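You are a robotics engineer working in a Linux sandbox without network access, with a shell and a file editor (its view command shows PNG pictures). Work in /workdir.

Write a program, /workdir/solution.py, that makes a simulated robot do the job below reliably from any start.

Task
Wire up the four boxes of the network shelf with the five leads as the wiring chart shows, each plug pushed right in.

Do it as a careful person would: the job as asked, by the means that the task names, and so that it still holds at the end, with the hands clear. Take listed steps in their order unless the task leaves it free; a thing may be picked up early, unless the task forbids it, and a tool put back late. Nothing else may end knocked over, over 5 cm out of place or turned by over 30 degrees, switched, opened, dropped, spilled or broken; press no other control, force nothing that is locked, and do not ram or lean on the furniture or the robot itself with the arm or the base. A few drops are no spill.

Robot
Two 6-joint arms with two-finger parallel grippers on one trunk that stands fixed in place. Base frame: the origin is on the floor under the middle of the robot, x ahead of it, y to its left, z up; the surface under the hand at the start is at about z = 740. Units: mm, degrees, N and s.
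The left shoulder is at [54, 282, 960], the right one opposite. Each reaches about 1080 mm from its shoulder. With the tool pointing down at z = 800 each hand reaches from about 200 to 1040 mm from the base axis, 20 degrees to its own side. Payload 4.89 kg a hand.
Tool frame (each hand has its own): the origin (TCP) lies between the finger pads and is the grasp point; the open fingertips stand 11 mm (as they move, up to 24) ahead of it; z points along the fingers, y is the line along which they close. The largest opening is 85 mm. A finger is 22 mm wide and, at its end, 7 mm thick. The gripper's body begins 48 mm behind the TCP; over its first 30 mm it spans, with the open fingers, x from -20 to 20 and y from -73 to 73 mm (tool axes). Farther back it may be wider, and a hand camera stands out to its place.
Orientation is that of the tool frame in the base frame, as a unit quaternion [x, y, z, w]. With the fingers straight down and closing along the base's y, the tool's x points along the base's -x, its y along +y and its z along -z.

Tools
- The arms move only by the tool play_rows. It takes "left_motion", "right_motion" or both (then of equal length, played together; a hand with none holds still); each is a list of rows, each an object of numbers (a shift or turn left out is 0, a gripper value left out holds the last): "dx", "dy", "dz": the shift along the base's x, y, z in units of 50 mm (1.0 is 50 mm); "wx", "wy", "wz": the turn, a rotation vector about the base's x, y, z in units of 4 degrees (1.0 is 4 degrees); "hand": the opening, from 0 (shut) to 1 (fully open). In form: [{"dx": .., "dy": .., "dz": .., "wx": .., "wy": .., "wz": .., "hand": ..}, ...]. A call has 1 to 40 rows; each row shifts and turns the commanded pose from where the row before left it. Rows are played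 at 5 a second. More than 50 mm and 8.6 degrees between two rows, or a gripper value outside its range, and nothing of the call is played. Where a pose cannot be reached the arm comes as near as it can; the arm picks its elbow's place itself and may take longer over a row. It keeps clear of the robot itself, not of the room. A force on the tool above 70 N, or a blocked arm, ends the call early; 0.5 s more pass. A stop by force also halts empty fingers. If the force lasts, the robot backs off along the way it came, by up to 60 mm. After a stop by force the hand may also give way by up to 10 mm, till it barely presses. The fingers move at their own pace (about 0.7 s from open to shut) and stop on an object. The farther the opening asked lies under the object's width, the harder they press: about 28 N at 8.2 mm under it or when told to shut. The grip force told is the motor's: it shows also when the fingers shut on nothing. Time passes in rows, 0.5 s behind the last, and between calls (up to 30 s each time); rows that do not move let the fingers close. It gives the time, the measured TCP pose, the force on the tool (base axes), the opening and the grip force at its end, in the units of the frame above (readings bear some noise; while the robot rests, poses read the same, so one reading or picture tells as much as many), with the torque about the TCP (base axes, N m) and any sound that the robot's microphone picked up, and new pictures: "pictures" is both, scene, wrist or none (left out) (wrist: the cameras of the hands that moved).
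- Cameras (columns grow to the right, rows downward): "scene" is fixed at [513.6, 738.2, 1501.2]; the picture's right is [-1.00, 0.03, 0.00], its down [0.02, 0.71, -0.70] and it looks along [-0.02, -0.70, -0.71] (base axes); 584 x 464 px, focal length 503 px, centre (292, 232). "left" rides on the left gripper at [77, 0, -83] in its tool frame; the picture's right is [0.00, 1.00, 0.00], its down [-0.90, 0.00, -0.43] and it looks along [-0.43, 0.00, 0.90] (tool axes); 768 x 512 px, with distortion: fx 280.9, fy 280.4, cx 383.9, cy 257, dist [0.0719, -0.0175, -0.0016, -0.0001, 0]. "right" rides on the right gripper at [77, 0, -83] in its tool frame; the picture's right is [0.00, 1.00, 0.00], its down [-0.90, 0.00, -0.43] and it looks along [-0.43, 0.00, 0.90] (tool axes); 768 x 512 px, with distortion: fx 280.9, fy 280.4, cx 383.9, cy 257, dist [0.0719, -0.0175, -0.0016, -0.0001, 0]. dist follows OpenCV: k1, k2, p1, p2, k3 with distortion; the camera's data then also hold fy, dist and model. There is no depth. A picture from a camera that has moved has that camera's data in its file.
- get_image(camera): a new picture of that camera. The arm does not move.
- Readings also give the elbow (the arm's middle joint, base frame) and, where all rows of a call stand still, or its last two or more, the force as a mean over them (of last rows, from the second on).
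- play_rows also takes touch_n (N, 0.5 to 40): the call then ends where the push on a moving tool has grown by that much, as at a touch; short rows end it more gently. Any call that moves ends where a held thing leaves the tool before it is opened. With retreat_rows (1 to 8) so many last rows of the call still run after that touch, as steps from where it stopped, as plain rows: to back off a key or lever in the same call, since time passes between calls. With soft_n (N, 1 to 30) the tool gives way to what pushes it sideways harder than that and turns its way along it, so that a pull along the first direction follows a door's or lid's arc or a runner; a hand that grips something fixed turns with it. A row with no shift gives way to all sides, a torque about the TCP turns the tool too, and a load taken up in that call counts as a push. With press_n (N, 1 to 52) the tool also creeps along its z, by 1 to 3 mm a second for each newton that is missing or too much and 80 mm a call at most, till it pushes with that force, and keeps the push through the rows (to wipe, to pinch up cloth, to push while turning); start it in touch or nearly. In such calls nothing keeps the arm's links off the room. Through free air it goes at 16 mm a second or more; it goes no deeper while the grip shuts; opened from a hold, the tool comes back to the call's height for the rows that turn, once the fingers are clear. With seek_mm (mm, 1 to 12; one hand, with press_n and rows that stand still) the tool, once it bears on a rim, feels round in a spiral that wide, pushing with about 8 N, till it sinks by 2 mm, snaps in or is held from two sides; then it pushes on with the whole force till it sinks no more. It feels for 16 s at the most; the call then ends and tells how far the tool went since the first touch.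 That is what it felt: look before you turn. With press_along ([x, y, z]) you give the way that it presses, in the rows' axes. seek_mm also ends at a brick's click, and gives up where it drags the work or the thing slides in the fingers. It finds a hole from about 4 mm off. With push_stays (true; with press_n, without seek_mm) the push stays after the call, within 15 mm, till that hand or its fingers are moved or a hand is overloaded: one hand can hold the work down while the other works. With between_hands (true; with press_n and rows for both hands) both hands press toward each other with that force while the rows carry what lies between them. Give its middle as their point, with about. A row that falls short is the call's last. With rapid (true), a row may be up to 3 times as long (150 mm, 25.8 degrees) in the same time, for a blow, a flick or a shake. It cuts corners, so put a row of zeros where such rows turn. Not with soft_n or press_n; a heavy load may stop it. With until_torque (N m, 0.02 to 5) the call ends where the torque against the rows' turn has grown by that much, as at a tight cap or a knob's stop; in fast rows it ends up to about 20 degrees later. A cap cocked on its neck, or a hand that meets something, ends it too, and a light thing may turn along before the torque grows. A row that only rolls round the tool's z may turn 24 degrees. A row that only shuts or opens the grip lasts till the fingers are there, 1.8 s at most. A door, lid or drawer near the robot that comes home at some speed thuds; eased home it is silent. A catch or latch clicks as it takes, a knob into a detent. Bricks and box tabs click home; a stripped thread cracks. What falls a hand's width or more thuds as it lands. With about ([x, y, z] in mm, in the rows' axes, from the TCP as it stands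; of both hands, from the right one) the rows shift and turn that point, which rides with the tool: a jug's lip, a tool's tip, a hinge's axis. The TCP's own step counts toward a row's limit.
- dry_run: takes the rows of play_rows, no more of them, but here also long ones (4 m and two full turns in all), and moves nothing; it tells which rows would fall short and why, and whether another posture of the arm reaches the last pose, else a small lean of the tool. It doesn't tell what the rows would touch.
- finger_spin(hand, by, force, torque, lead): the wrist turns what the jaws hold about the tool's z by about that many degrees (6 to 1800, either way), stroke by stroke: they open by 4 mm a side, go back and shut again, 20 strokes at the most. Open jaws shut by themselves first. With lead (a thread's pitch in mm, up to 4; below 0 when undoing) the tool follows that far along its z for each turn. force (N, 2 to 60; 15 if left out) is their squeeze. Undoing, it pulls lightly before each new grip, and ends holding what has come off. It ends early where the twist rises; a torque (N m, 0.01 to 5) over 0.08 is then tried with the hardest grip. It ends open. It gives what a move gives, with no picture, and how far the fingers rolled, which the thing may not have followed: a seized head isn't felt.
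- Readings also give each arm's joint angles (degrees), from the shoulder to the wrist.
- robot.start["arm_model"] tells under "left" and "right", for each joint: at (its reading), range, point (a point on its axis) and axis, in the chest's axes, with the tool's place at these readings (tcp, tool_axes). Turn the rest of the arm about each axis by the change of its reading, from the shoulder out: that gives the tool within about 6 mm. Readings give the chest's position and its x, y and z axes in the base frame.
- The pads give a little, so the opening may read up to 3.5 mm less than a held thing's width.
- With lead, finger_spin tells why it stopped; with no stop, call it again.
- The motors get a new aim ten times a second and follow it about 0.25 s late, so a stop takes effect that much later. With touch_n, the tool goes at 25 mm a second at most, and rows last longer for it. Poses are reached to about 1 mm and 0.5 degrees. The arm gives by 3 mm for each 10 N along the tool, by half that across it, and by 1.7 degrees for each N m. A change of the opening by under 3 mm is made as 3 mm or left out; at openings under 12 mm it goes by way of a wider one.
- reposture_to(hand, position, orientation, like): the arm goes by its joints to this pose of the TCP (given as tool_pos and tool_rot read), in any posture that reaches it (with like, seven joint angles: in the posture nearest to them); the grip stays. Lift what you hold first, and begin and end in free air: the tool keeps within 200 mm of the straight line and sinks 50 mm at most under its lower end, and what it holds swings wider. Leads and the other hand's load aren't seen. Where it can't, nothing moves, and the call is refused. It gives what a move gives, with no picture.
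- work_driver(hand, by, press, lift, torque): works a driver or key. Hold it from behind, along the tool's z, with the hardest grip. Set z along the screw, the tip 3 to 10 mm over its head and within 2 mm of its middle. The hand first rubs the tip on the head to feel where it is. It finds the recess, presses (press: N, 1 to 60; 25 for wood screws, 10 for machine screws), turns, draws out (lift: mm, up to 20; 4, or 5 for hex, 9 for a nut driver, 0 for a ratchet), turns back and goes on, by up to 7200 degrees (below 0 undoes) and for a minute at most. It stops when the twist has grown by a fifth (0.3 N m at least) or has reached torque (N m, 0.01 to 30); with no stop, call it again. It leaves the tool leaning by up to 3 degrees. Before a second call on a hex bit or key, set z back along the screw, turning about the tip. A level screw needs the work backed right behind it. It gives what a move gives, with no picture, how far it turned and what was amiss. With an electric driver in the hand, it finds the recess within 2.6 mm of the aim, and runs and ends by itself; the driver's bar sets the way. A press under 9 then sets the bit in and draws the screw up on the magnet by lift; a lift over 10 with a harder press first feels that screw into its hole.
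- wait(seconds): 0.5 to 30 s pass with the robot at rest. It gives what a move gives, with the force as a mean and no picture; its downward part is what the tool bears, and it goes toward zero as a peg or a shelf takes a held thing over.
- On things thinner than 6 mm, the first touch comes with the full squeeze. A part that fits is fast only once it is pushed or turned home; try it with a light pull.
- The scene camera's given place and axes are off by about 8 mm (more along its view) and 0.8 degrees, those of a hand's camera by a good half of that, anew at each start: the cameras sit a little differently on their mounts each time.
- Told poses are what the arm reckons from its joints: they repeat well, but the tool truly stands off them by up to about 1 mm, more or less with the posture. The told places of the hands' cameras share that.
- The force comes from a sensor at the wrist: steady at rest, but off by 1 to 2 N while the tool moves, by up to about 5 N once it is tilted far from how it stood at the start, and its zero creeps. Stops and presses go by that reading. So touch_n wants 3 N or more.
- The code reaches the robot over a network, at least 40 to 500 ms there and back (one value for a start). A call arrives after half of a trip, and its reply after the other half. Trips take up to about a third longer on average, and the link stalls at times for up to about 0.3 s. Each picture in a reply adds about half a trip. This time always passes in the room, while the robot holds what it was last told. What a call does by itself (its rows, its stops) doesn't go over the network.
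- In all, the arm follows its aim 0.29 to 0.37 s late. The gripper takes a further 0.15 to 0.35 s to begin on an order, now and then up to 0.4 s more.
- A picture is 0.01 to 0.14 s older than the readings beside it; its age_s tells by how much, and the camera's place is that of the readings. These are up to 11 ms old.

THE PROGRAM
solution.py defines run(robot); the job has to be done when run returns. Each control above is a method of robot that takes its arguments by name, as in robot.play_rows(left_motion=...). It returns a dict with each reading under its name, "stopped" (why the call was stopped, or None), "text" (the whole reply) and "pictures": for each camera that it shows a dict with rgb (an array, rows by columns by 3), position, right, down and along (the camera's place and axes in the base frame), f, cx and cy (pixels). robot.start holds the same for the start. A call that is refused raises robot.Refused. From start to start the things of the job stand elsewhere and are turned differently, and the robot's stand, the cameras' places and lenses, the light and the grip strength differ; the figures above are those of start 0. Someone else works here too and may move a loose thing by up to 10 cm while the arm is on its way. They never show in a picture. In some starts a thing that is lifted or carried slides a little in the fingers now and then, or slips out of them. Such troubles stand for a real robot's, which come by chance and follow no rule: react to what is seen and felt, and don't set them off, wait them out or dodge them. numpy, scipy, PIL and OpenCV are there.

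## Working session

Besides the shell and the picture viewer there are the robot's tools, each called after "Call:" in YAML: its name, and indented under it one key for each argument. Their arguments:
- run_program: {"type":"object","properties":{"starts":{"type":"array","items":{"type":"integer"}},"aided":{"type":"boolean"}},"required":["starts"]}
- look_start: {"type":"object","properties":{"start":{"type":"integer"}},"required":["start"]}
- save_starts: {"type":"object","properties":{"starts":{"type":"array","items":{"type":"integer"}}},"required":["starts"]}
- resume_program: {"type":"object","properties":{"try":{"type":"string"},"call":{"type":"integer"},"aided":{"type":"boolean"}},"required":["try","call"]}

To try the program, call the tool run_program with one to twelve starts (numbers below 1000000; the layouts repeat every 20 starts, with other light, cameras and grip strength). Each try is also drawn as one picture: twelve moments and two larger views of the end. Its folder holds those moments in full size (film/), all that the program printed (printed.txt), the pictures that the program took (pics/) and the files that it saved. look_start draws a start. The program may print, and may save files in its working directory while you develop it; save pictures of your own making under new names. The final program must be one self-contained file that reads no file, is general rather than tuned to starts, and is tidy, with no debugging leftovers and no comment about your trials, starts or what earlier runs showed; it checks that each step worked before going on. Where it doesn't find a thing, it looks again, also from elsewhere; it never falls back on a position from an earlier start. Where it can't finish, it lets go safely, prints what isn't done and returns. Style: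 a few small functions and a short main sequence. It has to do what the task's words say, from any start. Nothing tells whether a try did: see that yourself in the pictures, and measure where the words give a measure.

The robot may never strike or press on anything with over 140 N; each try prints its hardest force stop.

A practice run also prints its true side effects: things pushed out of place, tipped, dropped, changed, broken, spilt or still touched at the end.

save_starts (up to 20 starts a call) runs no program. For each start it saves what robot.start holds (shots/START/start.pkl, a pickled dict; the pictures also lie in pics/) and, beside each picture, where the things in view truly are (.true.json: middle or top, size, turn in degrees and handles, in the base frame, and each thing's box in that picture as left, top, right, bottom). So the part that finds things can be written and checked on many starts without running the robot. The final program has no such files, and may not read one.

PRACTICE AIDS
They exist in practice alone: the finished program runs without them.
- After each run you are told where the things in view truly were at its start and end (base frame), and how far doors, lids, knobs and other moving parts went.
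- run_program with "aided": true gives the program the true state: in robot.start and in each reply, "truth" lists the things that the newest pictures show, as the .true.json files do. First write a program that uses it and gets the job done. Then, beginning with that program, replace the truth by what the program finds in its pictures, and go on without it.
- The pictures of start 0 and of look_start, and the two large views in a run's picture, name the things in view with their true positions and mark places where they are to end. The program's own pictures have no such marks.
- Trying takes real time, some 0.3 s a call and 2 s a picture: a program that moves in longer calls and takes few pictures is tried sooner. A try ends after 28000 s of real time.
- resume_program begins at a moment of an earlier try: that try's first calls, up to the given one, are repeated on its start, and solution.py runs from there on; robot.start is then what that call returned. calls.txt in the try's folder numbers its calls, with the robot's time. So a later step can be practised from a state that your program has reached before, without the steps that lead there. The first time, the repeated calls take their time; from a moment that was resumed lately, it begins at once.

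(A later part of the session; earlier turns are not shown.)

```bash
cd /workdir && ls && wc -l dev/*.py && cat dev/build.sh && cat dev/p1.py
```

```text
dev
dev_bak1
pics
runs
shots
sol_009.py
solution.py
start0
tmp
   918 dev/S.py
    63 dev/ba.py
    33 dev/base.py
    24 dev/cam.py
    23 dev/drop.py
    30 dev/hook.py
    26 dev/ih2.py
    27 dev/inhand.py
     8 dev/mkcases.py
    13 dev/mont.py
   329 dev/p1.py
   183 dev/p2.py
   405 dev/p3.py
    11 dev/rl.py
    34 dev/short.py
    23 dev/summ.py
    14 dev/viz.py
  2164 total
cd /workdir; cat dev/p1.py dev/p2.py dev/p3.py > dev/S.py; cat dev/S.py dev/hook.py > solution.py; echo 'def trace(*a): pass' >> dev/S.py
"""Wire up the four boxes of the network shelf with the five leads, as the wiring chart shows.

Poses are 4 x 4 matrices, in mm and degrees. The shelf frame lies in the middle of the boxes'
fronts at the height of the sockets: x into the boxes, y to the left, z up. A plug's frame lies
in the middle of its body: x toward its nose, y across its wide side.
"""
from collections import Counter, namedtuple
from functools import lru_cache
from itertools import product

import cv2
import numpy as np
from numpy.linalg import inv, norm
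from scipy.ndimage import gaussian_filter1d
from scipy.optimize import least_squares
from scipy.spatial.transform import Rotation

Kind = namedtuple("Kind", "width height nose nose_size rim")
LAN = Kind(15, 13, 12, (12, 8), (14.2, 10.2))
USB = Kind(16, 9, 8, (12, 4.5), (14.5, 6.6))
VIDEO = Kind(20, 11, 8, (14, 4.5), (16.4, 6.6))
AUDIO = Kind(11, 11, 13, (3.5, 3.5), (5.6, 5.6))
LEADS = {"blue": LAN, "yellow": LAN, "green": AUDIO, "red": VIDEO, "white": USB}
HALF_BODY = 14   # half the length of a plug's body
SLEEVE = 11      # length of the sleeve between the body and the cord

# y: the place on the shelf; chart_x: the place of its symbol in the chart's drawing
Socket = namedtuple("Socket", "name kind y chart_x")
SOCKETS = [
    Socket("DRIVE BOX USB", USB, 282, 0.3), Socket("DRIVE BOX LAN", LAN, 243, 25.5),
    Socket("NETWORK SWITCH 1", LAN, 183, 64), Socket("NETWORK SWITCH 2", LAN, 149, 86),
    Socket("NETWORK SWITCH 3", LAN, 115, 108), Socket("NETWORK SWITCH 4", LAN, 81, 129.8),
    Socket("MINI PC LAN", LAN, 24, 166.6), Socket("MINI PC AUDIO", AUDIO, -11, 189.3),
    Socket("MINI PC VIDEO", VIDEO, -46, 212), Socket("MINI PC USB", USB, -82, 235),
    Socket("DESK SWITCH USB A", USB, -137, 270.7), Socket("DESK SWITCH VIDEO A", VIDEO, -173, 293.7),
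    Socket("DESK SWITCH AUDIO", AUDIO, -209, 317), Socket("DESK SWITCH USB B", USB, -244, 339.8),
    Socket("DESK SWITCH VIDEO B", VIDEO, -280, 363),
]
BOXES = {"black": (217, 307, 64), "blue": (57, 207, 26), "grey": (-104, 48, 36), "red": (-303, -113, 28)}
BOX_DEPTH = 90   # BOXES: from y, to y and top in the shelf frame
PANELS = {"black": (-15.5, 42.5), "blue": (48.7, 146), "grey": (152, 249.5), "red": (255.5, 379.5)}   # in the chart
PANEL_TOP, PANEL_BOTTOM = -47, 9.7
INKS = {"blue": (0.3, 0.42, 0.85), "yellow": (1.05, 0.98, 0.45), "green": (0.35, 0.7, 0.36),
        "red": (0.82, 0.26, 0.28), "white": (1.2, 1.2, 1.3)}   # the chart's lines, against its paper
MAT = -36.4      # height of the mat in the shelf frame
TABLE_Z, BOARD = 740, 8
SAFE_Z = TABLE_Z + 150   # above this the fingers clear every box
MAX_ROUNDS = 32
TILT = 10        # the hand leans back by this much, to keep clear of the tall box
FINGER_REACH, FINGER_HALF = 24, 11
PADS_AT = -3.5   # where the fingers take a plug, along its axis
CAMERA_AT = np.array([77, 0, -83])


class GiveUp(Exception):
    """The job cannot be carried on."""


# ---------------------------------------------------------------- geometry

def pose(x=0, y=0, z=0, yaw=0, pitch=0, roll=0):
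    frame = np.eye(4)
    frame[:3, :3] = Rotation.from_euler("ZYX", [yaw, pitch, roll], degrees=True).as_matrix()
    frame[:3, 3] = x, y, z
    return frame


def values(frame):
    """The arguments of pose() that give this frame."""
    return np.r_[frame[:3, 3], Rotation.from_matrix(frame[:3, :3]).as_euler("ZYX", degrees=True)]


def apply(frame, points):
    return np.asarray(points, float) @ frame[:3, :3].T + frame[:3, 3]


def shifted(frame, x=0, y=0, z=0):
    return pose(x, y, z) @ frame


def hand_pose(x, y, z, tilt=0, yaw=0, roll=0):
    """A tool pose with the fingers down, pointing ahead by tilt."""
    return pose(x, y, z, yaw, 0, roll) @ pose(pitch=180 - tilt)


def eye_pose(x, y, z, tilt=0, yaw=0, roll=0):
    """The tool pose that brings the hand's camera to this point."""
    return hand_pose(x, y, z, tilt, yaw, roll) @ pose(*-CAMERA_AT)


def grid(xs, ys):
    return np.stack(np.meshgrid(xs, ys), -1).astype(float)


def level_grid(xs, ys, z):
    points = grid(xs, ys)
    return np.dstack([points, np.full(points.shape[:2], z)])


# ---------------------------------------------------------------- pictures

class View:
    """A picture with its camera; mount is the camera's error on the hand (shift and turn)."""

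    def __init__(self, picture, mount=np.zeros(6)):
        self.picture = picture
        self.rgb = picture["rgb"]
        told = np.array([picture["right"], picture["down"], picture["along"]], float)
        self.position = picture["position"] + mount[:3] @ told
        self.axes = Rotation.from_rotvec(mount[3:], degrees=True).as_matrix() @ told
        # OpenCV counts pixels from their middles.
        self.matrix = np.array([[picture["f"], 0, picture["cx"] - 0.5],
                                [0, picture.get("fy", picture["f"]), picture["cy"] - 0.5], [0, 0, 1]])
        self.dist = np.array(picture.get("dist", np.zeros(5)), float)

    def project(self, points):
        """Pixels of base-frame points; those far out of the field land outside the picture."""
        local = (np.asarray(points, float) - self.position) @ self.axes.T
        depth = np.maximum(local[..., 2], np.hypot(local[..., 0], local[..., 1]) / 1.9 + 1e-6)
        x, y = local[..., 0] / depth, local[..., 1] / depth
        k1, k2, p1, p2, k3 = self.dist
        r2 = x * x + y * y
        gain = 1 + r2 * (k1 + r2 * (k2 + r2 * k3))
        bent = np.stack([x * gain + 2 * p1 * x * y + p2 * (r2 + 2 * x * x),
                         y * gain + 2 * p2 * x * y + p1 * (r2 + 2 * y * y)], -1)
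        return bent * self.matrix.diagonal()[:2] + self.matrix[:2, 2]

    def flatten(self, pixels):
        """Pixels freed of the lens, as points on the plane one unit before the camera."""
        return cv2.undistortPoints(np.reshape(pixels, (-1, 1, 2)).astype(float), self.matrix, self.dist)[:, 0]

    def rays(self, pixels):
        flat = self.flatten(pixels)
        return np.c_[flat, np.ones(len(flat))] @ self.axes

    def sees(self, points, margin=0):
        pixels = self.project(points)
        return np.all((pixels > margin) & (pixels < np.array(self.rgb.shape[1::-1]) - margin), -1)

    def sample(self, image, points, how=cv2.INTER_LINEAR):
        """The values of an image of this view at a 2-D grid of base-frame points."""
        return cv2.remap(image, self.project(points).astype(np.float32), None, how)


def ramp(value, low, high):
    return np.clip((value - low) / (high - low), 0, 1).astype(np.float32)


def tints(rgb):
    """How much each pixel leans to each lead's colour."""
    r, g, b = np.moveaxis(rgb.astype(np.float32), -1, 0)
    return {"red": r - np.maximum(g, b), "green": g - np.maximum(r, b), "blue": b - np.maximum(r, g),
            "yellow": np.minimum(r, g) - b, "white": np.minimum(np.minimum(r, g), b)}


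def colour_maps(rgb, grey=(40, 40, 40)):
    """How surely each pixel has each lead's colour; grey is the look of a neutral background."""
    rgb = rgb / np.asarray(grey)
    tint, top = tints(rgb), rgb.max(-1)
    maps = {colour: ramp(tint[colour] / (top + 0.4), low, low + 0.18)
            for colour, low in (("red", 0.28), ("green", 0.10), ("blue", 0.12), ("yellow", 0.28))}
    return dict(maps, white=ramp(tint["white"], 1.5, 2.3) * ramp(tint["white"] / (top + 0.02), 0.6, 0.75))


def peak(scores):
    """The best score and its place (column, row), to a fraction of a pixel; 0 at the border."""
    _, best, _, (col, row) = cv2.minMaxLoc(scores)
    if not (0 < col < scores.shape[1] - 1 and 0 < row < scores.shape[0] - 1):
        return 0.0, np.array([col, row], float)
    near = np.array([scores[row, col - 1:col + 2], scores[row - 1:row + 2, col]])
    return best, [col, row] + 0.5 * (near[:, 0] - near[:, 2]) / (near @ [1, -2, 1] - 1e-9)


# ---------------------------------------------------------------- the shelf

def rough_shelf(view):
    """The shelf's pose to a centimetre, from the feet of its blue and its red box; None if not in view."""
    cell, height = 4, TABLE_Z + BOARD
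    xs, ys = np.arange(300, 1100, cell), np.arange(-700, 700, cell)
    maps = colour_maps(view.rgb)
    local = level_grid(np.arange(-120, 121, cell), np.arange(-360, 361, cell), 0)
    best, found = 0.45, None
    for yaw in range(-20, 21, 2):
        x, y, _ = np.moveaxis(apply(pose(yaw=-yaw), local), -1, 0)
        score = 0
        for colour in ("blue", "red"):
            low, high, _ = BOXES[colour]
            inside = (x > 8) & (x < 28) & (y > low) & (y < high)
            around = (x > -22) & (x < 28) & (y > low - 25) & (y < high + 25) & ~inside
            kernel = (inside / inside.sum() - around / around.sum()).astype(np.float32)
            seen = view.sample(maps[colour], level_grid(xs, ys, height))
            score = score + cv2.filter2D(seen, -1, kernel, borderType=cv2.BORDER_CONSTANT) / 2
        _, value, _, (col, row) = cv2.minMaxLoc(score)
        if value > best:
            best, found = value, pose(xs[col], ys[row], height - MAT, yaw)
    return found


def edges(image, scale):
    return cv2.GaussianBlur(image, (0, 0), 0.35 * scale) - cv2.GaussianBlur(image, (0, 0), scale)


def rim_pattern(kind, scale):
    """How the light rim round a dark socket looks, at scale pixels a mm."""
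    half = np.array(kind.rim) / 2
    spots = grid(*[np.arange(-round((h + 2.5) * scale), round((h + 2.5) * scale) + 1) / scale for h in half])
    outside = norm(spots, axis=-1) - half[0] if kind == AUDIO else (abs(spots) - half).max(-1)
    return edges((np.exp(-outside ** 2 / 0.32) - 0.3 * ramp(-outside, -0.5, 0.5)).astype(np.float32), scale)


def rim_scores(view, shelf, socket, reach, scale):
    """How well a socket's rim matches at each shift along y and z, up to reach mm either way."""
    pattern = rim_pattern(socket.kind, scale)
    spots = grid(*[np.arange(-(n // 2) - reach * scale, n // 2 + reach * scale + 1) / scale
                   for n in pattern.shape[::-1]])
    points = apply(shelf, np.dstack([np.zeros(spots.shape[:2]), spots + [socket.y, 0]]))
    patch = cv2.cvtColor(view.sample(view.rgb, points, cv2.INTER_CUBIC), cv2.COLOR_RGB2GRAY)
    return cv2.matchTemplate(edges(np.log(patch.astype(np.float32) + 15), scale), pattern, cv2.TM_CCOEFF_NORMED)


def match_row(view, shelf, reach):
    """Shift the shelf in the plane of its front so that its sockets match; gives score and pose."""
    scale = 2
    seen = [s for s in SOCKETS if view.sees(apply(shelf, [0, s.y, 0]), 25)]
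    if not seen:
        return 0.0, shelf
    score, place = peak(sum(np.maximum(rim_scores(view, shelf, s, reach, scale), 0) ** 2 for s in seen))
    return score, shelf @ pose(0, *(place / scale - reach))


def search_row(view, shelf):
    """Turn a rough pose of the shelf into one that matches its sockets in this view."""
    middle = apply(inv(shelf), view.position)[1]
    for depths, yaws, reach in ((range(-24, 25, 6), range(-6, 7, 3), 24), (range(-4, 5, 2), (-1.5, 0, 1.5), 6)):
        shelf = max((match_row(view, shelf @ pose(depth, middle, 0, yaw) @ pose(y=-middle), reach)
                     for depth in depths for yaw in yaws), key=lambda match: match[0])[1]
    return shelf


def find_sockets(view, shelf, reach):
    """The free sockets that show clearly, each with the pixel of its middle."""
    scale, found = 4, []
    shelf = match_row(view, shelf, reach)[1]
    for socket in SOCKETS:
        if view.sees(apply(shelf, [0, socket.y, 0]), 25):
            score, place = peak(rim_scores(view, shelf, socket, 2, scale))
            if score > 0.55:
                found.append((socket, view.project(apply(shelf, [0, *(place / scale - 2 + [socket.y, 0])]))))
    return found


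def fit_shelf(pictures, shelf, mount, leeway):
    """Fit the shelf's pose and the camera's mount to the sockets in the pictures.

    leeway tells how far x, y, z, yaw and the mount's six values are expected to be off.
    Gives the pose, the mount, and for each picture the number of sockets that agree with them.
    """
    start, leeway = np.r_[values(shelf)[:4], mount], np.array(leeway, float)
    fitted = start
    for reach in (12, 4):
        marks = [find_sockets(View(p, fitted[4:]), pose(*fitted[:4]), reach) for p in pictures]

        def misses(v):
            views = [View(p, v[4:]) for p in pictures]
            return [(view.project(apply(pose(*v[:4]), [[0, s.y, 0] for s, _ in found])) - [px for _, px in found])
                    if found else np.zeros((0, 2)) for view, found in zip(views, marks)]

        fitted = least_squares(lambda v: np.r_[np.concatenate(misses(v)).ravel(), 0.3 * (v - start) / leeway],
                               fitted, loss="soft_l1", f_scale=0.5, x_scale=np.minimum(leeway, 1)).x
    return pose(*fitted[:4]), fitted[4:], [int((norm(m, axis=1) < 1.2).sum()) for m in misses(fitted)]


# ---------------------------------------------------------------- the chart

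def panel_corners(view, colour_map):
    """For each large patch of a colour, its corners in the chart's order, as flattened pixels."""
    solid = cv2.morphologyEx((colour_map > 0.3).astype(np.uint8), cv2.MORPH_CLOSE, np.ones((3, 3)))
    for outline in cv2.findContours(solid, cv2.RETR_EXTERNAL, cv2.CHAIN_APPROX_NONE)[0]:
        patch = cv2.drawContours(np.zeros_like(solid), [outline], 0, 1, -1)
        rows, cols = np.nonzero(cv2.morphologyEx(patch, cv2.MORPH_OPEN, np.ones((7, 7))))
        if len(rows) > 600:
            flat = view.flatten(np.c_[cols, rows])
            # The hand's camera shows things upside down.
            yield flat[np.argmax(flat @ [[1, -1, -1, 1], [1, 1, -1, -1]], axis=0)]


def chart_patch(view, warp, xs, ys):
    """A part of the chart's drawing, seen squarely."""
    flat = cv2.perspectiveTransform(grid(xs, ys), warp)
    points = np.dstack([flat, np.ones(flat.shape[:2])]) @ view.axes + view.position
    return view.sample(view.rgb, points).astype(np.float32)


def chart_warps(view):
    """Ways to lay the chart's drawing over the picture so that its four dark panels match."""
    maps = colour_maps(view.rgb)
    xs, ys = np.arange(-30, 396, 0.5), np.arange(-56, 40, 0.5)
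    cells = np.array([[0.5, 0, xs[0]], [0, 0.5, ys[0]], [0, 0, 1]])
    panels = np.outer((ys > PANEL_TOP) & (ys < PANEL_BOTTOM), sum((xs > a) & (xs < b) for a, b in PANELS.values()))
    drawn = np.array([[[a, PANEL_TOP], [b, PANEL_TOP], [b, PANEL_BOTTOM], [a, PANEL_BOTTOM]]
                      for a, b in (PANELS["blue"], PANELS["red"])]).reshape(-1, 2)
    for blue, red in product(panel_corners(view, maps["blue"]), panel_corners(view, maps["red"])):
        try:
            warp = cv2.findHomography(drawn, np.r_[blue, red])[0]
            light = cv2.morphologyEx(chart_patch(view, warp, xs, ys).mean(2), cv2.MORPH_OPEN, np.ones((9, 9)))
            score, change = cv2.findTransformECC(panels.astype(np.float32), -np.log(light + 60), np.eye(3, dtype=np.float32),
                                                 cv2.MOTION_HOMOGRAPHY, (3, 80, 1e-5), None, 9)
        except cv2.error:
            continue
        if score > 0.55:
            yield warp @ cells @ change @ inv(cells)


def read_chart(view):
    """Which colour of lead the chart draws to each socket; None unless the reading is clear."""
    for warp in chart_warps(view):
        stubs = {}
        for socket in SOCKETS:
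            paper = np.median(chart_patch(view, warp, socket.chart_x + np.arange(-12, 12), np.arange(12, 50)), (0, 1))
            stubs[socket] = chart_patch(view, warp, socket.chart_x + np.arange(-3, 3.1, 0.5), np.arange(1, 15)) / (paper + 1)
        wiring = {}
        for colour, ink in INKS.items():
            misses = {s: (norm(stubs[s] - ink, axis=2) ** 2).mean(0).min() ** 0.5 for s in SOCKETS}
            first, second, third = sorted(SOCKETS, key=misses.get)[:3]
            if misses[second] < 0.7 * misses[third] and first.kind == second.kind == LEADS[colour]:
                wiring[first] = wiring[second] = colour
        if len(wiring) == 2 * len(LEADS):
            return wiring
    return None
```

```bash
cd /workdir && cat dev/p2.py
```

```text
# ---------------------------------------------------------------- the plugs

Plug = namedtuple("Plug", "colour pose match")


def ring(x, width, height, is_round):
    if is_round:
        turn = np.arange(12) * np.pi / 6
        return np.c_[np.full(12, x), width / 2 * np.cos(turn), height / 2 * np.sin(turn)]
    return np.array([[x, a * (width / 2 - cut), b * (height / 2 - 0.7 + cut)]
                     for a in (1, -1) for b in (1, -1) for cut in (0, 0.7)])


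def plug_parts(kind):
    """The corners of a plug's convex parts: body, sleeve, start of the cord and nose."""
    size, is_round, tail = (kind.width, kind.height), kind == AUDIO, -HALF_BODY - SLEEVE
    return [np.r_[ring(HALF_BODY - 0.2, *size, is_round), ring(0.2 - HALF_BODY, *size, is_round)],
            np.r_[ring(-HALF_BODY, 7.4, 7.4, True), ring(tail, 5.4, 5.4, True)],
            np.r_[ring(tail, 4, 4, True), ring(tail - 8, 4, 4, True)],
            np.r_[ring(HALF_BODY, *kind.nose_size, is_round), ring(HALF_BODY + kind.nose, *kind.nose_size, is_round)]]


def outside(view, corners, pixels):
    """How far pixels lie outside the outline of a convex part (below 0 within it)."""
    hull = cv2.convexHull(view.project(corners).astype(np.float32), returnPoints=False)[:, 0]
    hull = view.project(corners[hull])
    sides = np.roll(hull, -1, 0) - hull
    normals = sides[:, ::-1] * [1, -1] / (norm(sides, axis=1, keepdims=True) + 1e-9)
    return (pixels @ normals.T - (hull * normals).sum(1)).max(1)


class Scene:
    """A view of the mat, sorted into the leads' colours."""

    def __init__(self, view, shelf):
        self.view, self.shelf = view, shelf
        points = apply(shelf, level_grid(np.arange(-220, -20, 4), np.arange(-330, 331, 4), MAT))
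        shown = view.sees(points, 2) & (view.project(points)[..., 1] < view.picture["cy"])
        grey = np.median(view.sample(view.rgb, points)[shown], 0) if shown.any() else np.full(3, 50.0)
        self.maps = colour_maps(cv2.GaussianBlur(view.rgb.astype(np.float32), (0, 0), 0.5), np.maximum(grey, 10))
        self.unsure = {colour: np.zeros(view.rgb.shape[:2], bool) for colour in LEADS}
        rows, cols = view.rgb.shape[:2]
        eye = apply(inv(shelf), view.position)
        x, y, z = (view.rays(grid(np.arange(cols), np.arange(rows))) @ shelf[:3, :3]).T.reshape(3, rows, cols)
        on_boxes = eye[0] + x * (MAT - eye[2]) / np.minimum(z, -1e-3) > -2
        along = eye[1] - eye[0] * y / np.maximum(x, 1e-3)
        # Two boxes have a lead's colour, and all bear white letters.
        for colour, (low, high) in (("red", BOXES["red"][:2]), ("blue", BOXES["blue"][:2]), ("white", (-400, 400))):
            self.unsure[colour] = on_boxes & (along > low - 25) & (along < high + 25)
            self.maps[colour][self.unsure[colour]] *= 0.4

    def patch(self, colour, frame, margin):
        """Pixels round a plug at this pose, their share of its colour, and the trust in each."""
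        view, parts = self.view, plug_parts(LEADS[colour])
        corners = apply(frame, np.r_[parts[0], parts[1]])
        margin = margin * view.matrix[0, 0] / norm(frame[:3, 3] - view.position)
        spots = view.project(corners)
        low = np.maximum(spots.min(0) - margin, 0).astype(int)
        high = np.minimum(spots.max(0) + margin + 1, view.rgb.shape[1::-1]).astype(int)
        pixels = grid(np.arange(low[0], high[0]), np.arange(low[1], high[1])).reshape(-1, 2)
        pixels = pixels[outside(view, corners, pixels) < margin]
        if not len(pixels):
            return pixels, np.zeros(0), np.zeros(0)
        cols, rows = pixels.T.astype(int)
        others = np.max([m[rows, cols] for c, m in self.maps.items() if c != colour], axis=0)
        own = self.maps[colour][rows, cols]
        trust = np.where(self.unsure[colour][rows, cols], 0, 1 - others * (1 - own))
        if colour == "white":   # the metal nose may shine white
            trust *= outside(view, apply(frame, parts[3]), pixels) > 1
        return pixels, own, trust

    def drawn(self, colour, frame, pixels):
        """How much of each pixel a plug at this pose would cover."""
        gaps = [outside(self.view, apply(frame, part), pixels) for part in plug_parts(LEADS[colour])[:3]]
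        return np.clip(0.6 - np.min(gaps, axis=0) / 2, 0, 1)

    def match(self, colour, frame):
        """How well the picture shows a plug at this pose: the overlap of outlines, from 0 to 1."""
        pixels, own, trust = self.patch(colour, frame, 4)
        drawn = self.drawn(colour, frame, pixels)
        return (trust * np.minimum(own, drawn)).sum() / max((trust * np.maximum(own, drawn)).sum(), 0.3 * drawn.sum(), 1)

    def erase(self, colour, frame):
        """Take a plug that is accounted for out of its colour's map."""
        for part in plug_parts(LEADS[colour])[:3]:
            hull = cv2.convexHull(np.round(self.view.project(apply(frame, part))).astype(np.int32))
            cv2.fillConvexPoly(self.maps[colour], hull, 0)
            cv2.polylines(self.maps[colour], [hull], True, 0, 3)

    def thickness(self, colour, points):
        """How much thicker than a cord this colour shows at a grid of shelf-frame points, 1 mm apart."""
        own, every = (cv2.GaussianBlur(self.view.sample(m, apply(self.shelf, points)), (0, 0), 4)
                      for m in (self.maps[colour], np.max(list(self.maps.values()), axis=0)))
        return cv2.GaussianBlur(own + 0.6 * (every - own), (0, 0), 2) * (own > 0.35)

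    def free_spot(self, plug):
        """A pose on the mat near this plug's (both in the shelf frame) where no lead is in the way."""
        self.erase(plug.colour, self.shelf @ plug.pose)
        points = level_grid(np.arange(-200, -19, 2), np.arange(-330, 331, 2), MAT + LEADS[plug.colour].height / 2)
        leads = self.view.sample(np.max(list(self.maps.values()), axis=0), apply(self.shelf, points))
        cost = cv2.blur(leads, (31, 21)) + norm(points - plug.pose[:3, 3], axis=2) / 500
        cost[abs(points[..., 0] + 110) > 30] = np.inf
        return pose(*points.reshape(-1, 3)[np.argmin(cost)])


def match_plug(scenes, colour, frame):
    return Plug(colour, frame, np.mean([scene.match(colour, frame) for scene in scenes]))


def fit_plug(scenes, colour, frame, leeway):
    """Fit a plug's outline to the scenes; leeway tells how far each value of pose() is expected to be off."""
    leeway = np.array(leeway, float)
    free = np.flatnonzero(leeway)
    nudges = np.diag([0.2, 0.2, 0.2, 0.7, 0.7, 0.7])[free]
    change = np.zeros(6)
    for margin in (7, 4):
        patches = [(scene, *scene.patch(colour, frame @ pose(*change), margin)) for scene in scenes]

        def misses(c):
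            return np.concatenate([trust * (scene.drawn(colour, frame @ pose(*c), pixels) - own)
                                   for scene, pixels, own, trust in patches] + [2 * c[free] / leeway[free]])

        now = misses(change)
        for _ in range(8):
            slopes = np.array([misses(change + nudge) - now for nudge in nudges]).T
            step = -np.linalg.lstsq(slopes, now, rcond=None)[0] @ nudges
            trials = [(misses(change + gain * step), change + gain * step) for gain in (0.4, 1, 2.5)]
            miss, better = min(trials, key=lambda trial: norm(trial[0]))
            if norm(miss) > 0.999 * norm(now):
                break
            now, change = miss, better
    return match_plug(scenes, colour, frame @ pose(*change))


def fit_near(scenes, colour, spot):
    """The plug at about this point of the shelf frame; with a single scene it is taken to lie flat."""
    pitches, rolls, leeway = ([0], [0], (8, 8, 0, 25, 0, 0)) if len(scenes) == 1 else ((-25, 0, 25, 50), (-55, 0, 55), (8, 8, 8, 25, 25, 25))
    guesses = [match_plug(scenes, colour, scenes[0].shelf @ pose(*spot, *turn)) for turn in product(range(0, 360, 20), pitches, rolls)]
    best = max(guesses, key=lambda plug: plug.match).pose
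    return max((fit_plug(scenes, colour, guess, leeway) for guess in (best, best @ pose(yaw=180))), key=lambda plug: plug.match)


def loose_plugs(scenes, colour, xs=np.arange(-300, -8), ys=np.arange(-440, 440)):
    """The plugs of a colour within these bounds of the shelf frame, the clearest first.

    With two scenes they are also found where they rest on other leads.
    """
    zs = MAT + LEADS[colour].height / 2 + np.arange(0, 50 if len(scenes) > 1 else 1, 4)
    levels = np.mean([[scene.thickness(colour, level_grid(xs, ys, z)) for z in zs] for scene in scenes], axis=0)
    thick, found = levels.max(0), []
    spots = np.argwhere((thick == cv2.dilate(thick, np.ones((21, 21)))) & (thick > 0.5))
    for row, col in sorted(spots, key=lambda spot: -thick[tuple(spot)])[:5]:
        plug = fit_near(scenes, colour, (xs[col], ys[row], zs[np.argmax(levels[:, row, col])]))
        if plug.match > 0.6 and all(norm((plug.pose - other.pose)[:3, 3]) > 10 for other in found):
            found.append(plug)
    return sorted(found, key=lambda plug: -plug.match)


def find_slip(view, colour, frame):
    """How a held plug lies off this pose, slid along and pitched in the fingers, from the edges that cross it."""
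    kind, tint = LEADS[colour], tints(view.rgb)
    half, across = kind.width / 2, np.linspace(-1, 1, 9)
    end, blunt = (HALF_BODY + 0.6, 0.6) if kind == AUDIO else (HALF_BODY - 0.2, 0)
    front = across * (2.5 if kind == AUDIO else half - 1)
    rear = np.outer([1, -1], np.linspace(4.2, max(half - 1, 5.2), 4)).ravel()
    top, bottom = (np.sqrt(half ** 2 - ys ** 2) if kind == AUDIO else kind.height / 2 - 0.3 for ys in (front, rear))
    shaded = np.log(tint[colour] + 20) if colour == "white" else tint[colour] / (view.rgb.max(2) + np.float32(25))
    # The body's two ends and the tip of the nose, each with an image that gets brighter there toward the nose.
    ends = [(-tint[colour], end, front, top), (shaded, -end, rear, -bottom),
            (-tint["white"], HALF_BODY + kind.nose - blunt, 0.3 * kind.nose_size[0] * across, kind.nose_size[1] / 2 - blunt)]
    slide, pitch = grid(np.arange(-9, 12, 0.2), np.arange(-22, 32, 0.5)).reshape(-1, 2).T[..., None]
    lift = 0.17 * np.maximum(pitch, 0)   # a plug that lay on its nose has its middle raised
    cos, sin = np.cos(np.radians(pitch)), np.sin(np.radians(pitch))
    score = -((slide / 5) ** 2 + (pitch / 15) ** 2) / 2
    for image, x, y, z in ends:
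        points = np.broadcast_arrays(slide + PADS_AT + (x - PADS_AT) * cos + z * sin, y, lift - (x - PADS_AT) * sin + z * cos)
        rise = view.sample(gaussian_filter1d(image, 0.9, axis=0, order=1), apply(frame, np.dstack(points)), cv2.INTER_CUBIC)
        rise = np.maximum(rise.mean(1, keepdims=True), 1e-6)
        score += np.log(rise / rise.max() + 0.05)
    slide, lift, pitch = np.c_[slide, lift, pitch][np.argmax(score)]
    return pose(slide + PADS_AT, 0, lift, 0, pitch) @ pose(-PADS_AT)
```

```bash
cd /workdir && cat dev/p3.py; cat dev/hook.py; cat dev/drop.py
```

```text
# ---------------------------------------------------------------- the arms

class Arm:
    """One arm, with what its own camera has measured: its mount and the shelf's pose."""

    def __init__(self, robot, side):
        self.robot, self.side = robot, side
        self.sign = 1 if side == "left" else -1
        self.mount, self.shelf, self.parked = np.zeros(6), None, False
        self.read(robot.start)

    def read(self, reply):
        self.tool = np.eye(4)
        self.tool[:3, :3] = Rotation.from_quat(reply[self.side + "_tool_rot"]).as_matrix()
        self.tool[:3, 3] = reply[self.side + "_tool_pos"]
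        self.force = np.array(reply[self.side + "_wrist_force"], float)
        self.opening, self.squeeze = reply[self.side + "_opening"], reply[self.side + "_gripper_force"]
        self.stopped = reply.get("stopped")
        self.snapped = "snap" in str(reply.get("heard", ""))

    def play(self, rows, **options):
        self.parked = False
        self.read(self.robot.play_rows(**{self.side + "_motion": rows}, **options))

    def move(self, target, opening=None, speed=200, guard=None):
        """Go straight to a tool pose; guard is the growth in force that stops it. True if it got there."""
        shift = target[:3, 3] - self.tool[:3, 3]
        turn = Rotation.from_matrix(target[:3, :3] @ self.tool[:3, :3].T).as_rotvec(degrees=True)
        count = int(np.ceil(max(norm(shift) * 5 / speed, norm(turn) / 7.5, 1)))
        row = dict(zip(("dx", "dy", "dz", "wx", "wy", "wz"), (np.r_[shift / 50, turn / 4] / count).tolist()))
        if opening is not None:
            row["hand"] = opening / 85
        rows = [row] * count + [{"dx": 0.0}]
        for first in range(0, len(rows), 40):
            self.play(rows[first:first + 40], **({"touch_n": guard} if guard else {}))
            if self.stopped:
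                return False
        return norm(target[:3, 3] - self.tool[:3, 3]) < 5

    def travel(self, target, opening=None):
        """Go to a tool pose with an empty hand, over the top of the boxes. True if it got there."""
        if self.tool[2, 3] < SAFE_Z - 5:
            if norm(target[:2, 3] - self.tool[:2, 3]) < 10:
                return self.move(target, opening, guard=8)
            self.move(shifted(self.tool, z=SAFE_Z - self.tool[2, 3]))
        if target[2, 3] > SAFE_Z - 5:
            return self.move(target, opening)
        return self.move(shifted(target, z=SAFE_Z - target[2, 3]), opening) and self.move(target, guard=8)

    def grip(self, opening):
        self.play([{"hand": opening / 85}])

    def holds(self, width):
        return abs(self.opening - width) < 1

    def let_go(self):
        self.grip(max(self.opening, 11) + 9)
        self.move(shifted(self.tool, z=50), speed=100)

    def look(self):
        return View(self.robot.get_image(camera=self.side)["pictures"][self.side], self.mount)

    def look_from(self, eye):
        self.travel(eye, 85)
        return self.look()

    def park(self):
        """Set down what the hand may still hold and go out of the way."""
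        if self.squeeze > 10:
            self.move(shifted(self.tool, z=TABLE_Z - self.tool[2, 3]), guard=4)
            self.let_go()
        if not self.parked:
            self.parked = self.travel(hand_pose(430, self.sign * 480, TABLE_Z + 300), 85)


def arm_for(arms, shelf, y):
    """The arm for work at this place along the shelf, with the other one out of its way."""
    arm, other = arms if apply(shelf, [0, y, 0])[1] > 0 else arms[::-1]
    other.park()
    if arm.shelf is None:
        measure_shelf(arm, shelf)
    return arm


# ---------------------------------------------------------------- looking round

def find_shelf(arm):
    """Look over the table, from one place after another, till the shelf shows; then look from above."""
    for x, y, tilt in ((350, 40, 30), (450, 200, 30), (300, -40, 15), (450, -40, 40)):
        shelf = rough_shelf(arm.look_from(eye_pose(x, arm.sign * y, TABLE_Z + 330, tilt)))
        if shelf is not None:
            closer = rough_shelf(arm.look_from(shelf @ eye_pose(-175, 0, 250, 5)))
            if closer is not None and norm((closer - shelf)[:3, 3]) < 130:
                return closer
    raise GiveUp("the shelf was not found")


def measure_shelf(arm, shelf):
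    """Measure the shelf and the camera's mount together, from views with the hand turned many ways."""
    for middle in arm.sign * np.array([110, 60, 150, 0]):
        views = [arm.look_from(shelf @ eye_pose(-165, middle, 95, 40))]
        shelf = search_row(views[0], shelf)
        if len(find_sockets(views[0], shelf, 4)) >= 2:
            for x, y, z, tilt, yaw, roll in ((-150, 60, 85, 38, -30, 0), (-150, 0, 95, 35, 0, 25), (-150, -60, 85, 38, 30, 0),
                                             (-150, 0, 95, 35, 0, -25), (-135, 0, 100, 8, 0, 0)):
                arm.move(shelf @ eye_pose(x, middle + y, z, tilt, yaw, roll))
                views.append(arm.look())
            fitted, mount, counts = fit_shelf([view.picture for view in views], shelf, arm.mount,
                                              [30, 30, 30, 10, 5, 5, 5, 0.5, 0.5, 0.5])
            trace("calibrate", arm.side, values(fitted)[:4], mount, counts)
            if sum(counts) >= 15 and sorted(counts)[1] >= 2 and abs(mount[:3]).max() < 20:
                arm.shelf, arm.mount = fitted, mount
                return
        trace("CALIBRATION AGAIN")
        shelf = find_shelf(arm)
    raise GiveUp("the sockets could not be measured")


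def track(arm, view):
    """Follow the shelf, which creeps when it is pushed. False if its sockets do not show as expected."""
    shelf, _, (count,) = fit_shelf([view.picture], arm.shelf, arm.mount, [5, 5, 0.01, 0.4] + [0.001] * 6)
    trace("  track", values(inv(arm.shelf) @ shelf)[:4].round(2).tolist(), count)
    if count >= 2:
        arm.shelf = shelf
    return count >= 2


def check_shelf(arm, y):
    """Look at the sockets near this place; True if the shelf is still there, else measure it anew."""
    for eye in (eye_pose(-150, y, 95, 40), eye_pose(-170, 0.7 * y, 130, 40)):
        if track(arm, arm.look_from(arm.shelf @ eye)):
            return True
    trace("SHELF LOST")
    measure_shelf(arm, find_shelf(arm))
    return False


def find_wiring(arm, shelf):
    """Read the chart that stands behind the boxes: the colour of lead for each socket that gets one."""
    for x, y, z, tilt in ((-10, 60, 210, 58), (-100, 60, 230, 58), (-50, -60, 220, 55), (-50, 180, 220, 55),
                          (30, 40, 240, 48), (-180, 0, 260, 55)):
        wiring = read_chart(arm.look_from(shelf @ eye_pose(x, y, z, tilt)))
        if wiring:
            return wiring
    raise GiveUp("the wiring chart could not be read")


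def seat(shelf, socket, short=0):
    """The pose of a plug in its socket, or short of that by so much."""
    return shelf @ pose(-HALF_BODY - short, socket.y)


def look_at_mat(arm, eye, seated, opening=85):
    """A scene from this tool pose, without the plugs that are seated (their colours, by socket)."""
    arm.travel(eye, opening)
    scene = Scene(arm.look(), arm.shelf)
    for socket, colour in seated.items():
        scene.erase(colour, seat(arm.shelf, socket))
    return scene


def survey(arm, wiring, seated, setbacks):
    """The loose plugs, with their poses in the shelf frame, and the scene that shows them."""
    wanted = Counter(wiring.values()) - Counter(seated.values())
    eyes = [(-165, 30, 250), (-60, 30, 230), (-230, 0, 300), (-110, 180, 200), (-110, -120, 200)]
    results = []
    for x, y, z in np.roll(eyes, -(setbacks // 2), 0)[:3]:
        scene = look_at_mat(arm, arm.shelf @ eye_pose(x, y * arm.sign, z), seated)
        plugs = [plug._replace(pose=inv(arm.shelf) @ plug.pose)
                 for colour, count in wanted.items() for plug in loose_plugs([scene], colour)[:count]]
        trace("survey", *[f"{p.colour} {values(p.pose)[[0, 1, 3, 5]].round()} {p.match:.2f};" for p in plugs])
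        results.append((plugs, scene))
        if len(plugs) == sum(wanted.values()):
            break
        trace("  AGAIN")
    return max(results, key=lambda result: sum(plug.match for plug in result[0]))


def choose(plugs, sockets, first):
    """The plug and socket to begin with, such that in the whole rest of the job the cords get least in the way.

    sockets gives the colour for each socket that is still to be filled; first is one to be preferred.
    """
    across = [plug.pose[1, 3] for plug in plugs]

    def trouble(i, socket, lying):
        twins = [across[k] for k in lying if plugs[k].colour == plugs[i].colour]
        cord = socket.y + sum(np.clip((y - socket.y) / 10, -12, 12) for y in twins)
        covered = sum(np.exp(-((across[k] - cord) / 25) ** 2) for k in lying)
        covered += 0.3 * sum((across[k] - socket.y) * (across[k] - y) < 0 for k in lying for y in twins)
        # Carried across the lead's other plug while that is loose, the cord would turn it over.
        crossed = any((y - across[i]) * (y - socket.y) < 0 for y in twins)
        return covered + 2 * crossed + abs(socket.y - across[i]) * (1 + len(twins)) / 2000

    def options(lying, free):
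        return [(trouble(i, s, lying - {i}) + least(lying - {i}, free - {s}), i, s)
                for i in lying for s in free if sockets[s] == plugs[i].colour]

    @lru_cache(None)
    def least(lying, free):
        return min((cost for cost, _, _ in options(lying, free)), default=0)

    _, i, socket = min(options(frozenset(range(len(plugs))), frozenset(sockets)),
                       key=lambda option: option[0] - (option[2] == first))
    return plugs[i], socket


# ---------------------------------------------------------------- handling a plug

def grasp_pose(plug, along=PADS_AT):
    """The tool pose that takes a plug at this place on its axis, with the fingertips just clear of what it lies on."""
    x, y, z, yaw, pitch, _ = values(plug.pose @ pose(along - PADS_AT))
    tilt = np.radians(TILT)
    above = 1.3 + FINGER_REACH * np.cos(tilt) + FINGER_HALF * np.sin(tilt) - LEADS[plug.colour].height / 2
    return (pose(x, y, z, np.clip(yaw, -85, 85), np.clip(0.6 * pitch, -15, 25))
            @ hand_pose(PADS_AT - above * np.tan(tilt), 0, above, TILT))


def look_closely(arm, plug, seated, disturbed):
    """Find a plug again that was seen from afar, from two sides if it may no longer lie flat; None if it is not there."""
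    x, y = plug.pose[:2, 3].round()
    if disturbed:
        scenes = [look_at_mat(arm, arm.shelf @ eye_pose(x - back, y + aside, 175, TILT), seated) for back, aside in ((120, 50), (20, -50))]
    else:
        over = shifted(grasp_pose(plug._replace(pose=arm.shelf @ plug.pose)), z=45)
        scenes = [look_at_mat(arm, over, seated, LEADS[plug.colour].width + 14)]
    reach = 45 if disturbed else 25
    seen = loose_plugs(scenes, plug.colour, np.arange(x - reach, min(x + reach, -8)), np.arange(y - reach, y + reach))
    trace(*(("  close", values(inv(arm.shelf) @ seen[0].pose), round(seen[0].match, 2)) if seen else ("  not seen from close by",)))
    return seen[0] if seen else None


def take(arm, plug, along, opening, leeway):
    """Grip a plug that lies under the hand. Gives its pose in the tool frame; None if something stops the fingers."""
    grasp = grasp_pose(plug, along)
    if arm.travel(shifted(grasp, z=20), opening):
        arm.move(grasp, speed=25, guard=4)
    if arm.tool[2, 3] - grasp[2, 3] > leeway:
        trace("  BLOCKED", round(arm.tool[2, 3] - grasp[2, 3]))
        arm.move(shifted(arm.tool, z=30), speed=100)
        return None
    arm.grip(0)
    trace("  grip", arm.opening, arm.stopped, (arm.tool - grasp)[:3, 3])
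    (ahead, _, _, x), _, (down, _, _, z), _ = inv(arm.tool) @ plug.pose
    return pose(x, 0, z, pitch=-np.degrees(np.arctan2(down, ahead)))


def put_down(arm, held, spot, roll=0):
    """Lay the held plug on the mat, from behind so that its cord is not sprung; rolled, it falls onto its next face."""
    target = arm.shelf @ spot @ pose(roll=roll) @ inv(held)
    trace("  PUT DOWN", values(spot), roll)
    if not (arm.move(shifted(arm.tool, z=arm.shelf[2, 3] + 45 - arm.tool[2, 3]), guard=6)
            and arm.move(shifted(target, x=-35, z=55), guard=6) and arm.move(shifted(target, z=25), guard=6)):
        trace("  SNAG")
    arm.move(shifted(arm.tool, z=target[2, 3] - arm.tool[2, 3]), guard=4)
    arm.let_go()


def draw_out(arm, plug, spot, leeway):
    """Take a plug that is hemmed in by its sleeve or its cord, draw it back and lay it at a free spot."""
    for along in (-27, -45):
        held = take(arm, plug, along, 16, leeway)
        if held is not None:
            if arm.opening > 2:
                arm.move(plug.pose @ pose(-35, 0, 6) @ inv(held), guard=6)
                put_down(arm, held, spot)
            else:
                arm.let_go()
            return


def push(arm, socket, held):
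    """Push the held plug at its socket, harder the farther it gets in. True once it has snapped home."""
    home = seat(arm.shelf, socket)
    ahead = home[:3, 0]
    for force, deep_enough in ((12, 8.5), (20, 5), (28, 0)):
        arm.move(home @ pose(force / 2.6 + 1) @ inv(held), speed=10, guard=force)
        snapped = arm.snapped
        trace("  push", force, values(inv(home) @ arm.tool @ held), arm.force, arm.opening, "SNAP" if snapped else "")
        if arm.force @ ahead < -4:
            arm.move(shifted(arm.tool, *(arm.force @ ahead / 3 * ahead)))
        if snapped or arm.snapped:
            return True
        if not -4 < -(inv(home) @ arm.tool @ held)[0, 3] < deep_enough:
            break
    return False


def insert(arm, colour, socket, gripped):
    """Aim the held plug at its socket and push it in, feeling round if it meets the rim. True if it is home."""
    held, nose = gripped, socket.kind.nose
    for attempt, (y, z) in enumerate(((0, 0), (0, -2), (0, 2), (0, 0), (0, -4), (1.3, 0), (-1.3, 0), (0, 4), (0, -6))):
        arm.move(seat(arm.shelf, socket, nose + 15) @ inv(held), speed=25, guard=16)
        if arm.stopped or not arm.holds(socket.kind.width):
            return False
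        view = arm.look()
        track(arm, view)
        # One attempt goes by the grip alone, in case the picture misleads.
        slip = np.eye(4) if attempt == 3 else find_slip(view, colour, arm.tool @ gripped)
        trace("  held", values(slip)[[0, 2, 4]])
        ahead, _, _, _, pitch, _ = values(hand_pose(0, 0, 0, TILT) @ gripped @ slip)
        if not (0 < ahead < 18 and -15 < pitch < 28):
            break
        held = gripped @ slip
        arm.move(seat(arm.shelf, socket, nose + 5) @ pose(0, y, z) @ inv(held), speed=25, guard=8)
        if push(arm, socket, held @ pose(0, -y, -z)):
            return True
    arm.move(seat(arm.shelf, socket, nose + 20) @ inv(held), speed=25, guard=16)
    return False


def connect(arm, plug, socket, seated, spot, tries):
    """Take a plug to its socket and push it in, or else lay it down at a free spot. True if it is home."""
    plug = look_closely(arm, plug, seated, tries > 0) if check_shelf(arm, socket.y) else None
    if plug is None:
        return False
    kind, leeway = socket.kind, 4.5 + 1.5 * tries
    held = take(arm, plug, PADS_AT, kind.width + 14, leeway)
    if held is None:
        held = take(arm, plug, PADS_AT, kind.width + 5, leeway)
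    if held is None:
        draw_out(arm, plug, spot, leeway)
        return False
    path = (shifted(arm.tool, z=55), shifted(seat(arm.shelf, socket, 50), z=22) @ inv(held))
    home = arm.holds(kind.width) and all(arm.move(step, guard=6) for step in path) and insert(arm, plug.colour, socket, held)
    trace("  ok" if home else "  FAILED", arm.opening, arm.stopped)
    if home or not (arm.holds(kind.width) or arm.holds(kind.height)):
        arm.let_go()
    else:
        put_down(arm, held, spot, roll=0 if arm.holds(kind.width) else 55 * (-1) ** tries)
    return home


def redo(arm, plug, socket):
    """Take a plug that hangs in its socket and put it in anew, or else lay it down. True if it is home."""
    trace("REDO", socket.name)
    held = take(arm, plug, PADS_AT, socket.kind.width + 9, 5)
    if held is None:
        return False
    home = arm.holds(socket.kind.width) and insert(arm, plug.colour, socket, held)
    if home:
        arm.let_go()
    else:
        put_down(arm, held, pose(-90, socket.y, MAT + socket.kind.height / 2))
    return home


# ---------------------------------------------------------------- the job

def inspect(arm, wiring, done):
    """Look at some neighbouring sockets and correct done by what shows; a plug that stands out is put in anew."""
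    y = np.mean([socket.y for socket in wiring])
    check_shelf(arm, y)
    free = {socket for socket, _ in find_sockets(arm.look_from(arm.shelf @ eye_pose(-150, y, 95, 40)), arm.shelf, 3)}
    scene = look_at_mat(arm, arm.shelf @ eye_pose(-25, y, 185), {})
    for socket, colour in wiring.items():
        plug = fit_plug([scene], colour, seat(arm.shelf, socket, 2), (8, 2, 0, 0, 0, 0))
        gap = -(inv(seat(scene.shelf, socket)) @ plug.pose)[0, 3]
        trace("  seated", socket.name, round(gap, 1), round(plug.match, 2), "FREE" if socket in free else "")
        if socket in free or plug.match > 0.6 and gap > 2 and not redo(arm, plug, socket):
            done.discard(socket)
        elif plug.match > 0.6:
            done.add(socket)


def wire_up(arms, wiring, done):
    """Read the chart and connect plug after plug, till a last look finds them all home."""
    arm, socket, setbacks = arms[0], None, 0
    arms[1].park()
    shelf = find_shelf(arm)
    wiring.update(find_wiring(arm, shelf))
    measure_shelf(arm, shelf)
    for _ in range(MAX_ROUNDS):
        seated = {socket: wiring[socket] for socket in done}
        plugs, scene = survey(arm, wiring, seated, setbacks) if seated != wiring else ([], None)
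        setbacks += 1
        if plugs:
            plug, socket = choose(plugs, {s: c for s, c in wiring.items() if s not in done}, socket)
            arm = arm_for(arms, arm.shelf, (socket.y + plug.pose[1, 3]) / 2)
            trace("JOB", arm.side, plug.colour, round(plug.pose[1, 3]), socket.name)
            if connect(arm, plug, socket, seated, scene.free_spot(plug), setbacks - 1):
                done.add(socket)
                setbacks = 0
        else:
            for low, high in ((50, 400), (-110, 50), (-400, -110)):
                arm = arm_for(arms, arm.shelf, (low + high) / 2)
                inspect(arm, {s: c for s, c in wiring.items() if low < s.y < high}, done)
            if len(done) == len(wiring):
                return
    raise GiveUp("too many attempts failed")


def run(robot):
    arms, wiring, done = (Arm(robot, "left"), Arm(robot, "right")), {}, set()
    try:
        wire_up(arms, wiring, done)
        print("All ten plugs are home.")
    except (GiveUp, robot.Refused) as reason:
        left = [f"{colour} lead to {socket.name}" for socket, colour in wiring.items() if socket not in done]
        print(f"Stopped, because {reason}. Not done: {', '.join(left) or 'the wiring'}.")
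    finally:
        for arm in arms:
            arm.park()


_LOG = open("log.txt", "w")
np.set_printoptions(precision=1, suppress=True, linewidth=250)
_STATE = {"n": 0, "t": 0, "pic": 2}
def trace(*a):
    print(f"[{_STATE['n']} {_STATE['t']:.0f}s p{_STATE['pic']}]", *a, file=_LOG, flush=True)
_run = run
class _Spy:
    def __init__(self, robot):
        self._r, self.start, self.Refused = robot, robot.start, robot.Refused
    def __getattr__(self, name):
        def call(**kw):
            import pickle
            r = getattr(self._r, name)(**kw)
            _STATE["n"] += 1; _STATE["t"] = r.get("time_s", _STATE["t"])
            if r.get("stopped") and "touch_n" not in kw: trace("   STOP", r["stopped"][:150])
            if r.get("heard") and r["heard"] != "snap": trace("   HEARD", r["heard"])
            if name == "get_image": _STATE["truth"] = r.get("truth")
            return r
        return call
_look = Arm.look
def _spy_look(self):
    import pickle
    v = _look(self); _STATE["pic"] += 1
    pickle.dump(dict(side=self.side, tool=self.tool, mount=self.mount, shelf=self.shelf, opening=self.opening, call=_STATE["n"], truth=_STATE.get("truth")), open(f"v{_STATE['pic']:03d}.pkl", "wb"))
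    return v
Arm.look = _spy_look
def run(robot):
    _run(_Spy(robot))
_move = Arm.move
_RNG = {}
def _drop_move(self, target, opening=None, speed=200, guard=None):
    if "r" not in _RNG:
        _RNG["r"] = np.random.default_rng(int(self.robot.start["pictures"]["scene"]["rgb"].sum()) + 1)
        _RNG["n"] = 0
    rng = _RNG["r"]
    import sys
    if self.squeeze > 10 and sys._getframe(1).f_code.co_name == "<genexpr>" and _RNG["n"] < 5:
        far = norm((target - self.tool)[:3, 3])
        lift = abs(target[2, 3] - self.tool[2, 3]) > 30 and far < 60
        if rng.random() < (0.03 if lift else min(far / 330, 0.6)):
            _RNG["n"] += 1
            f = rng.uniform(0.15, 1)
            d = values(inv(self.tool) @ target)
            part = self.tool @ pose(*(d * f))
            _move(self, part, opening, speed, guard)
            trace("  DROP", round(f, 2), "lift" if lift else "carry")
            self.grip(self.opening + 5)
            self.grip(0)
            return False
    return _move(self, target, opening, speed, guard)
Arm.move = _drop_move
```

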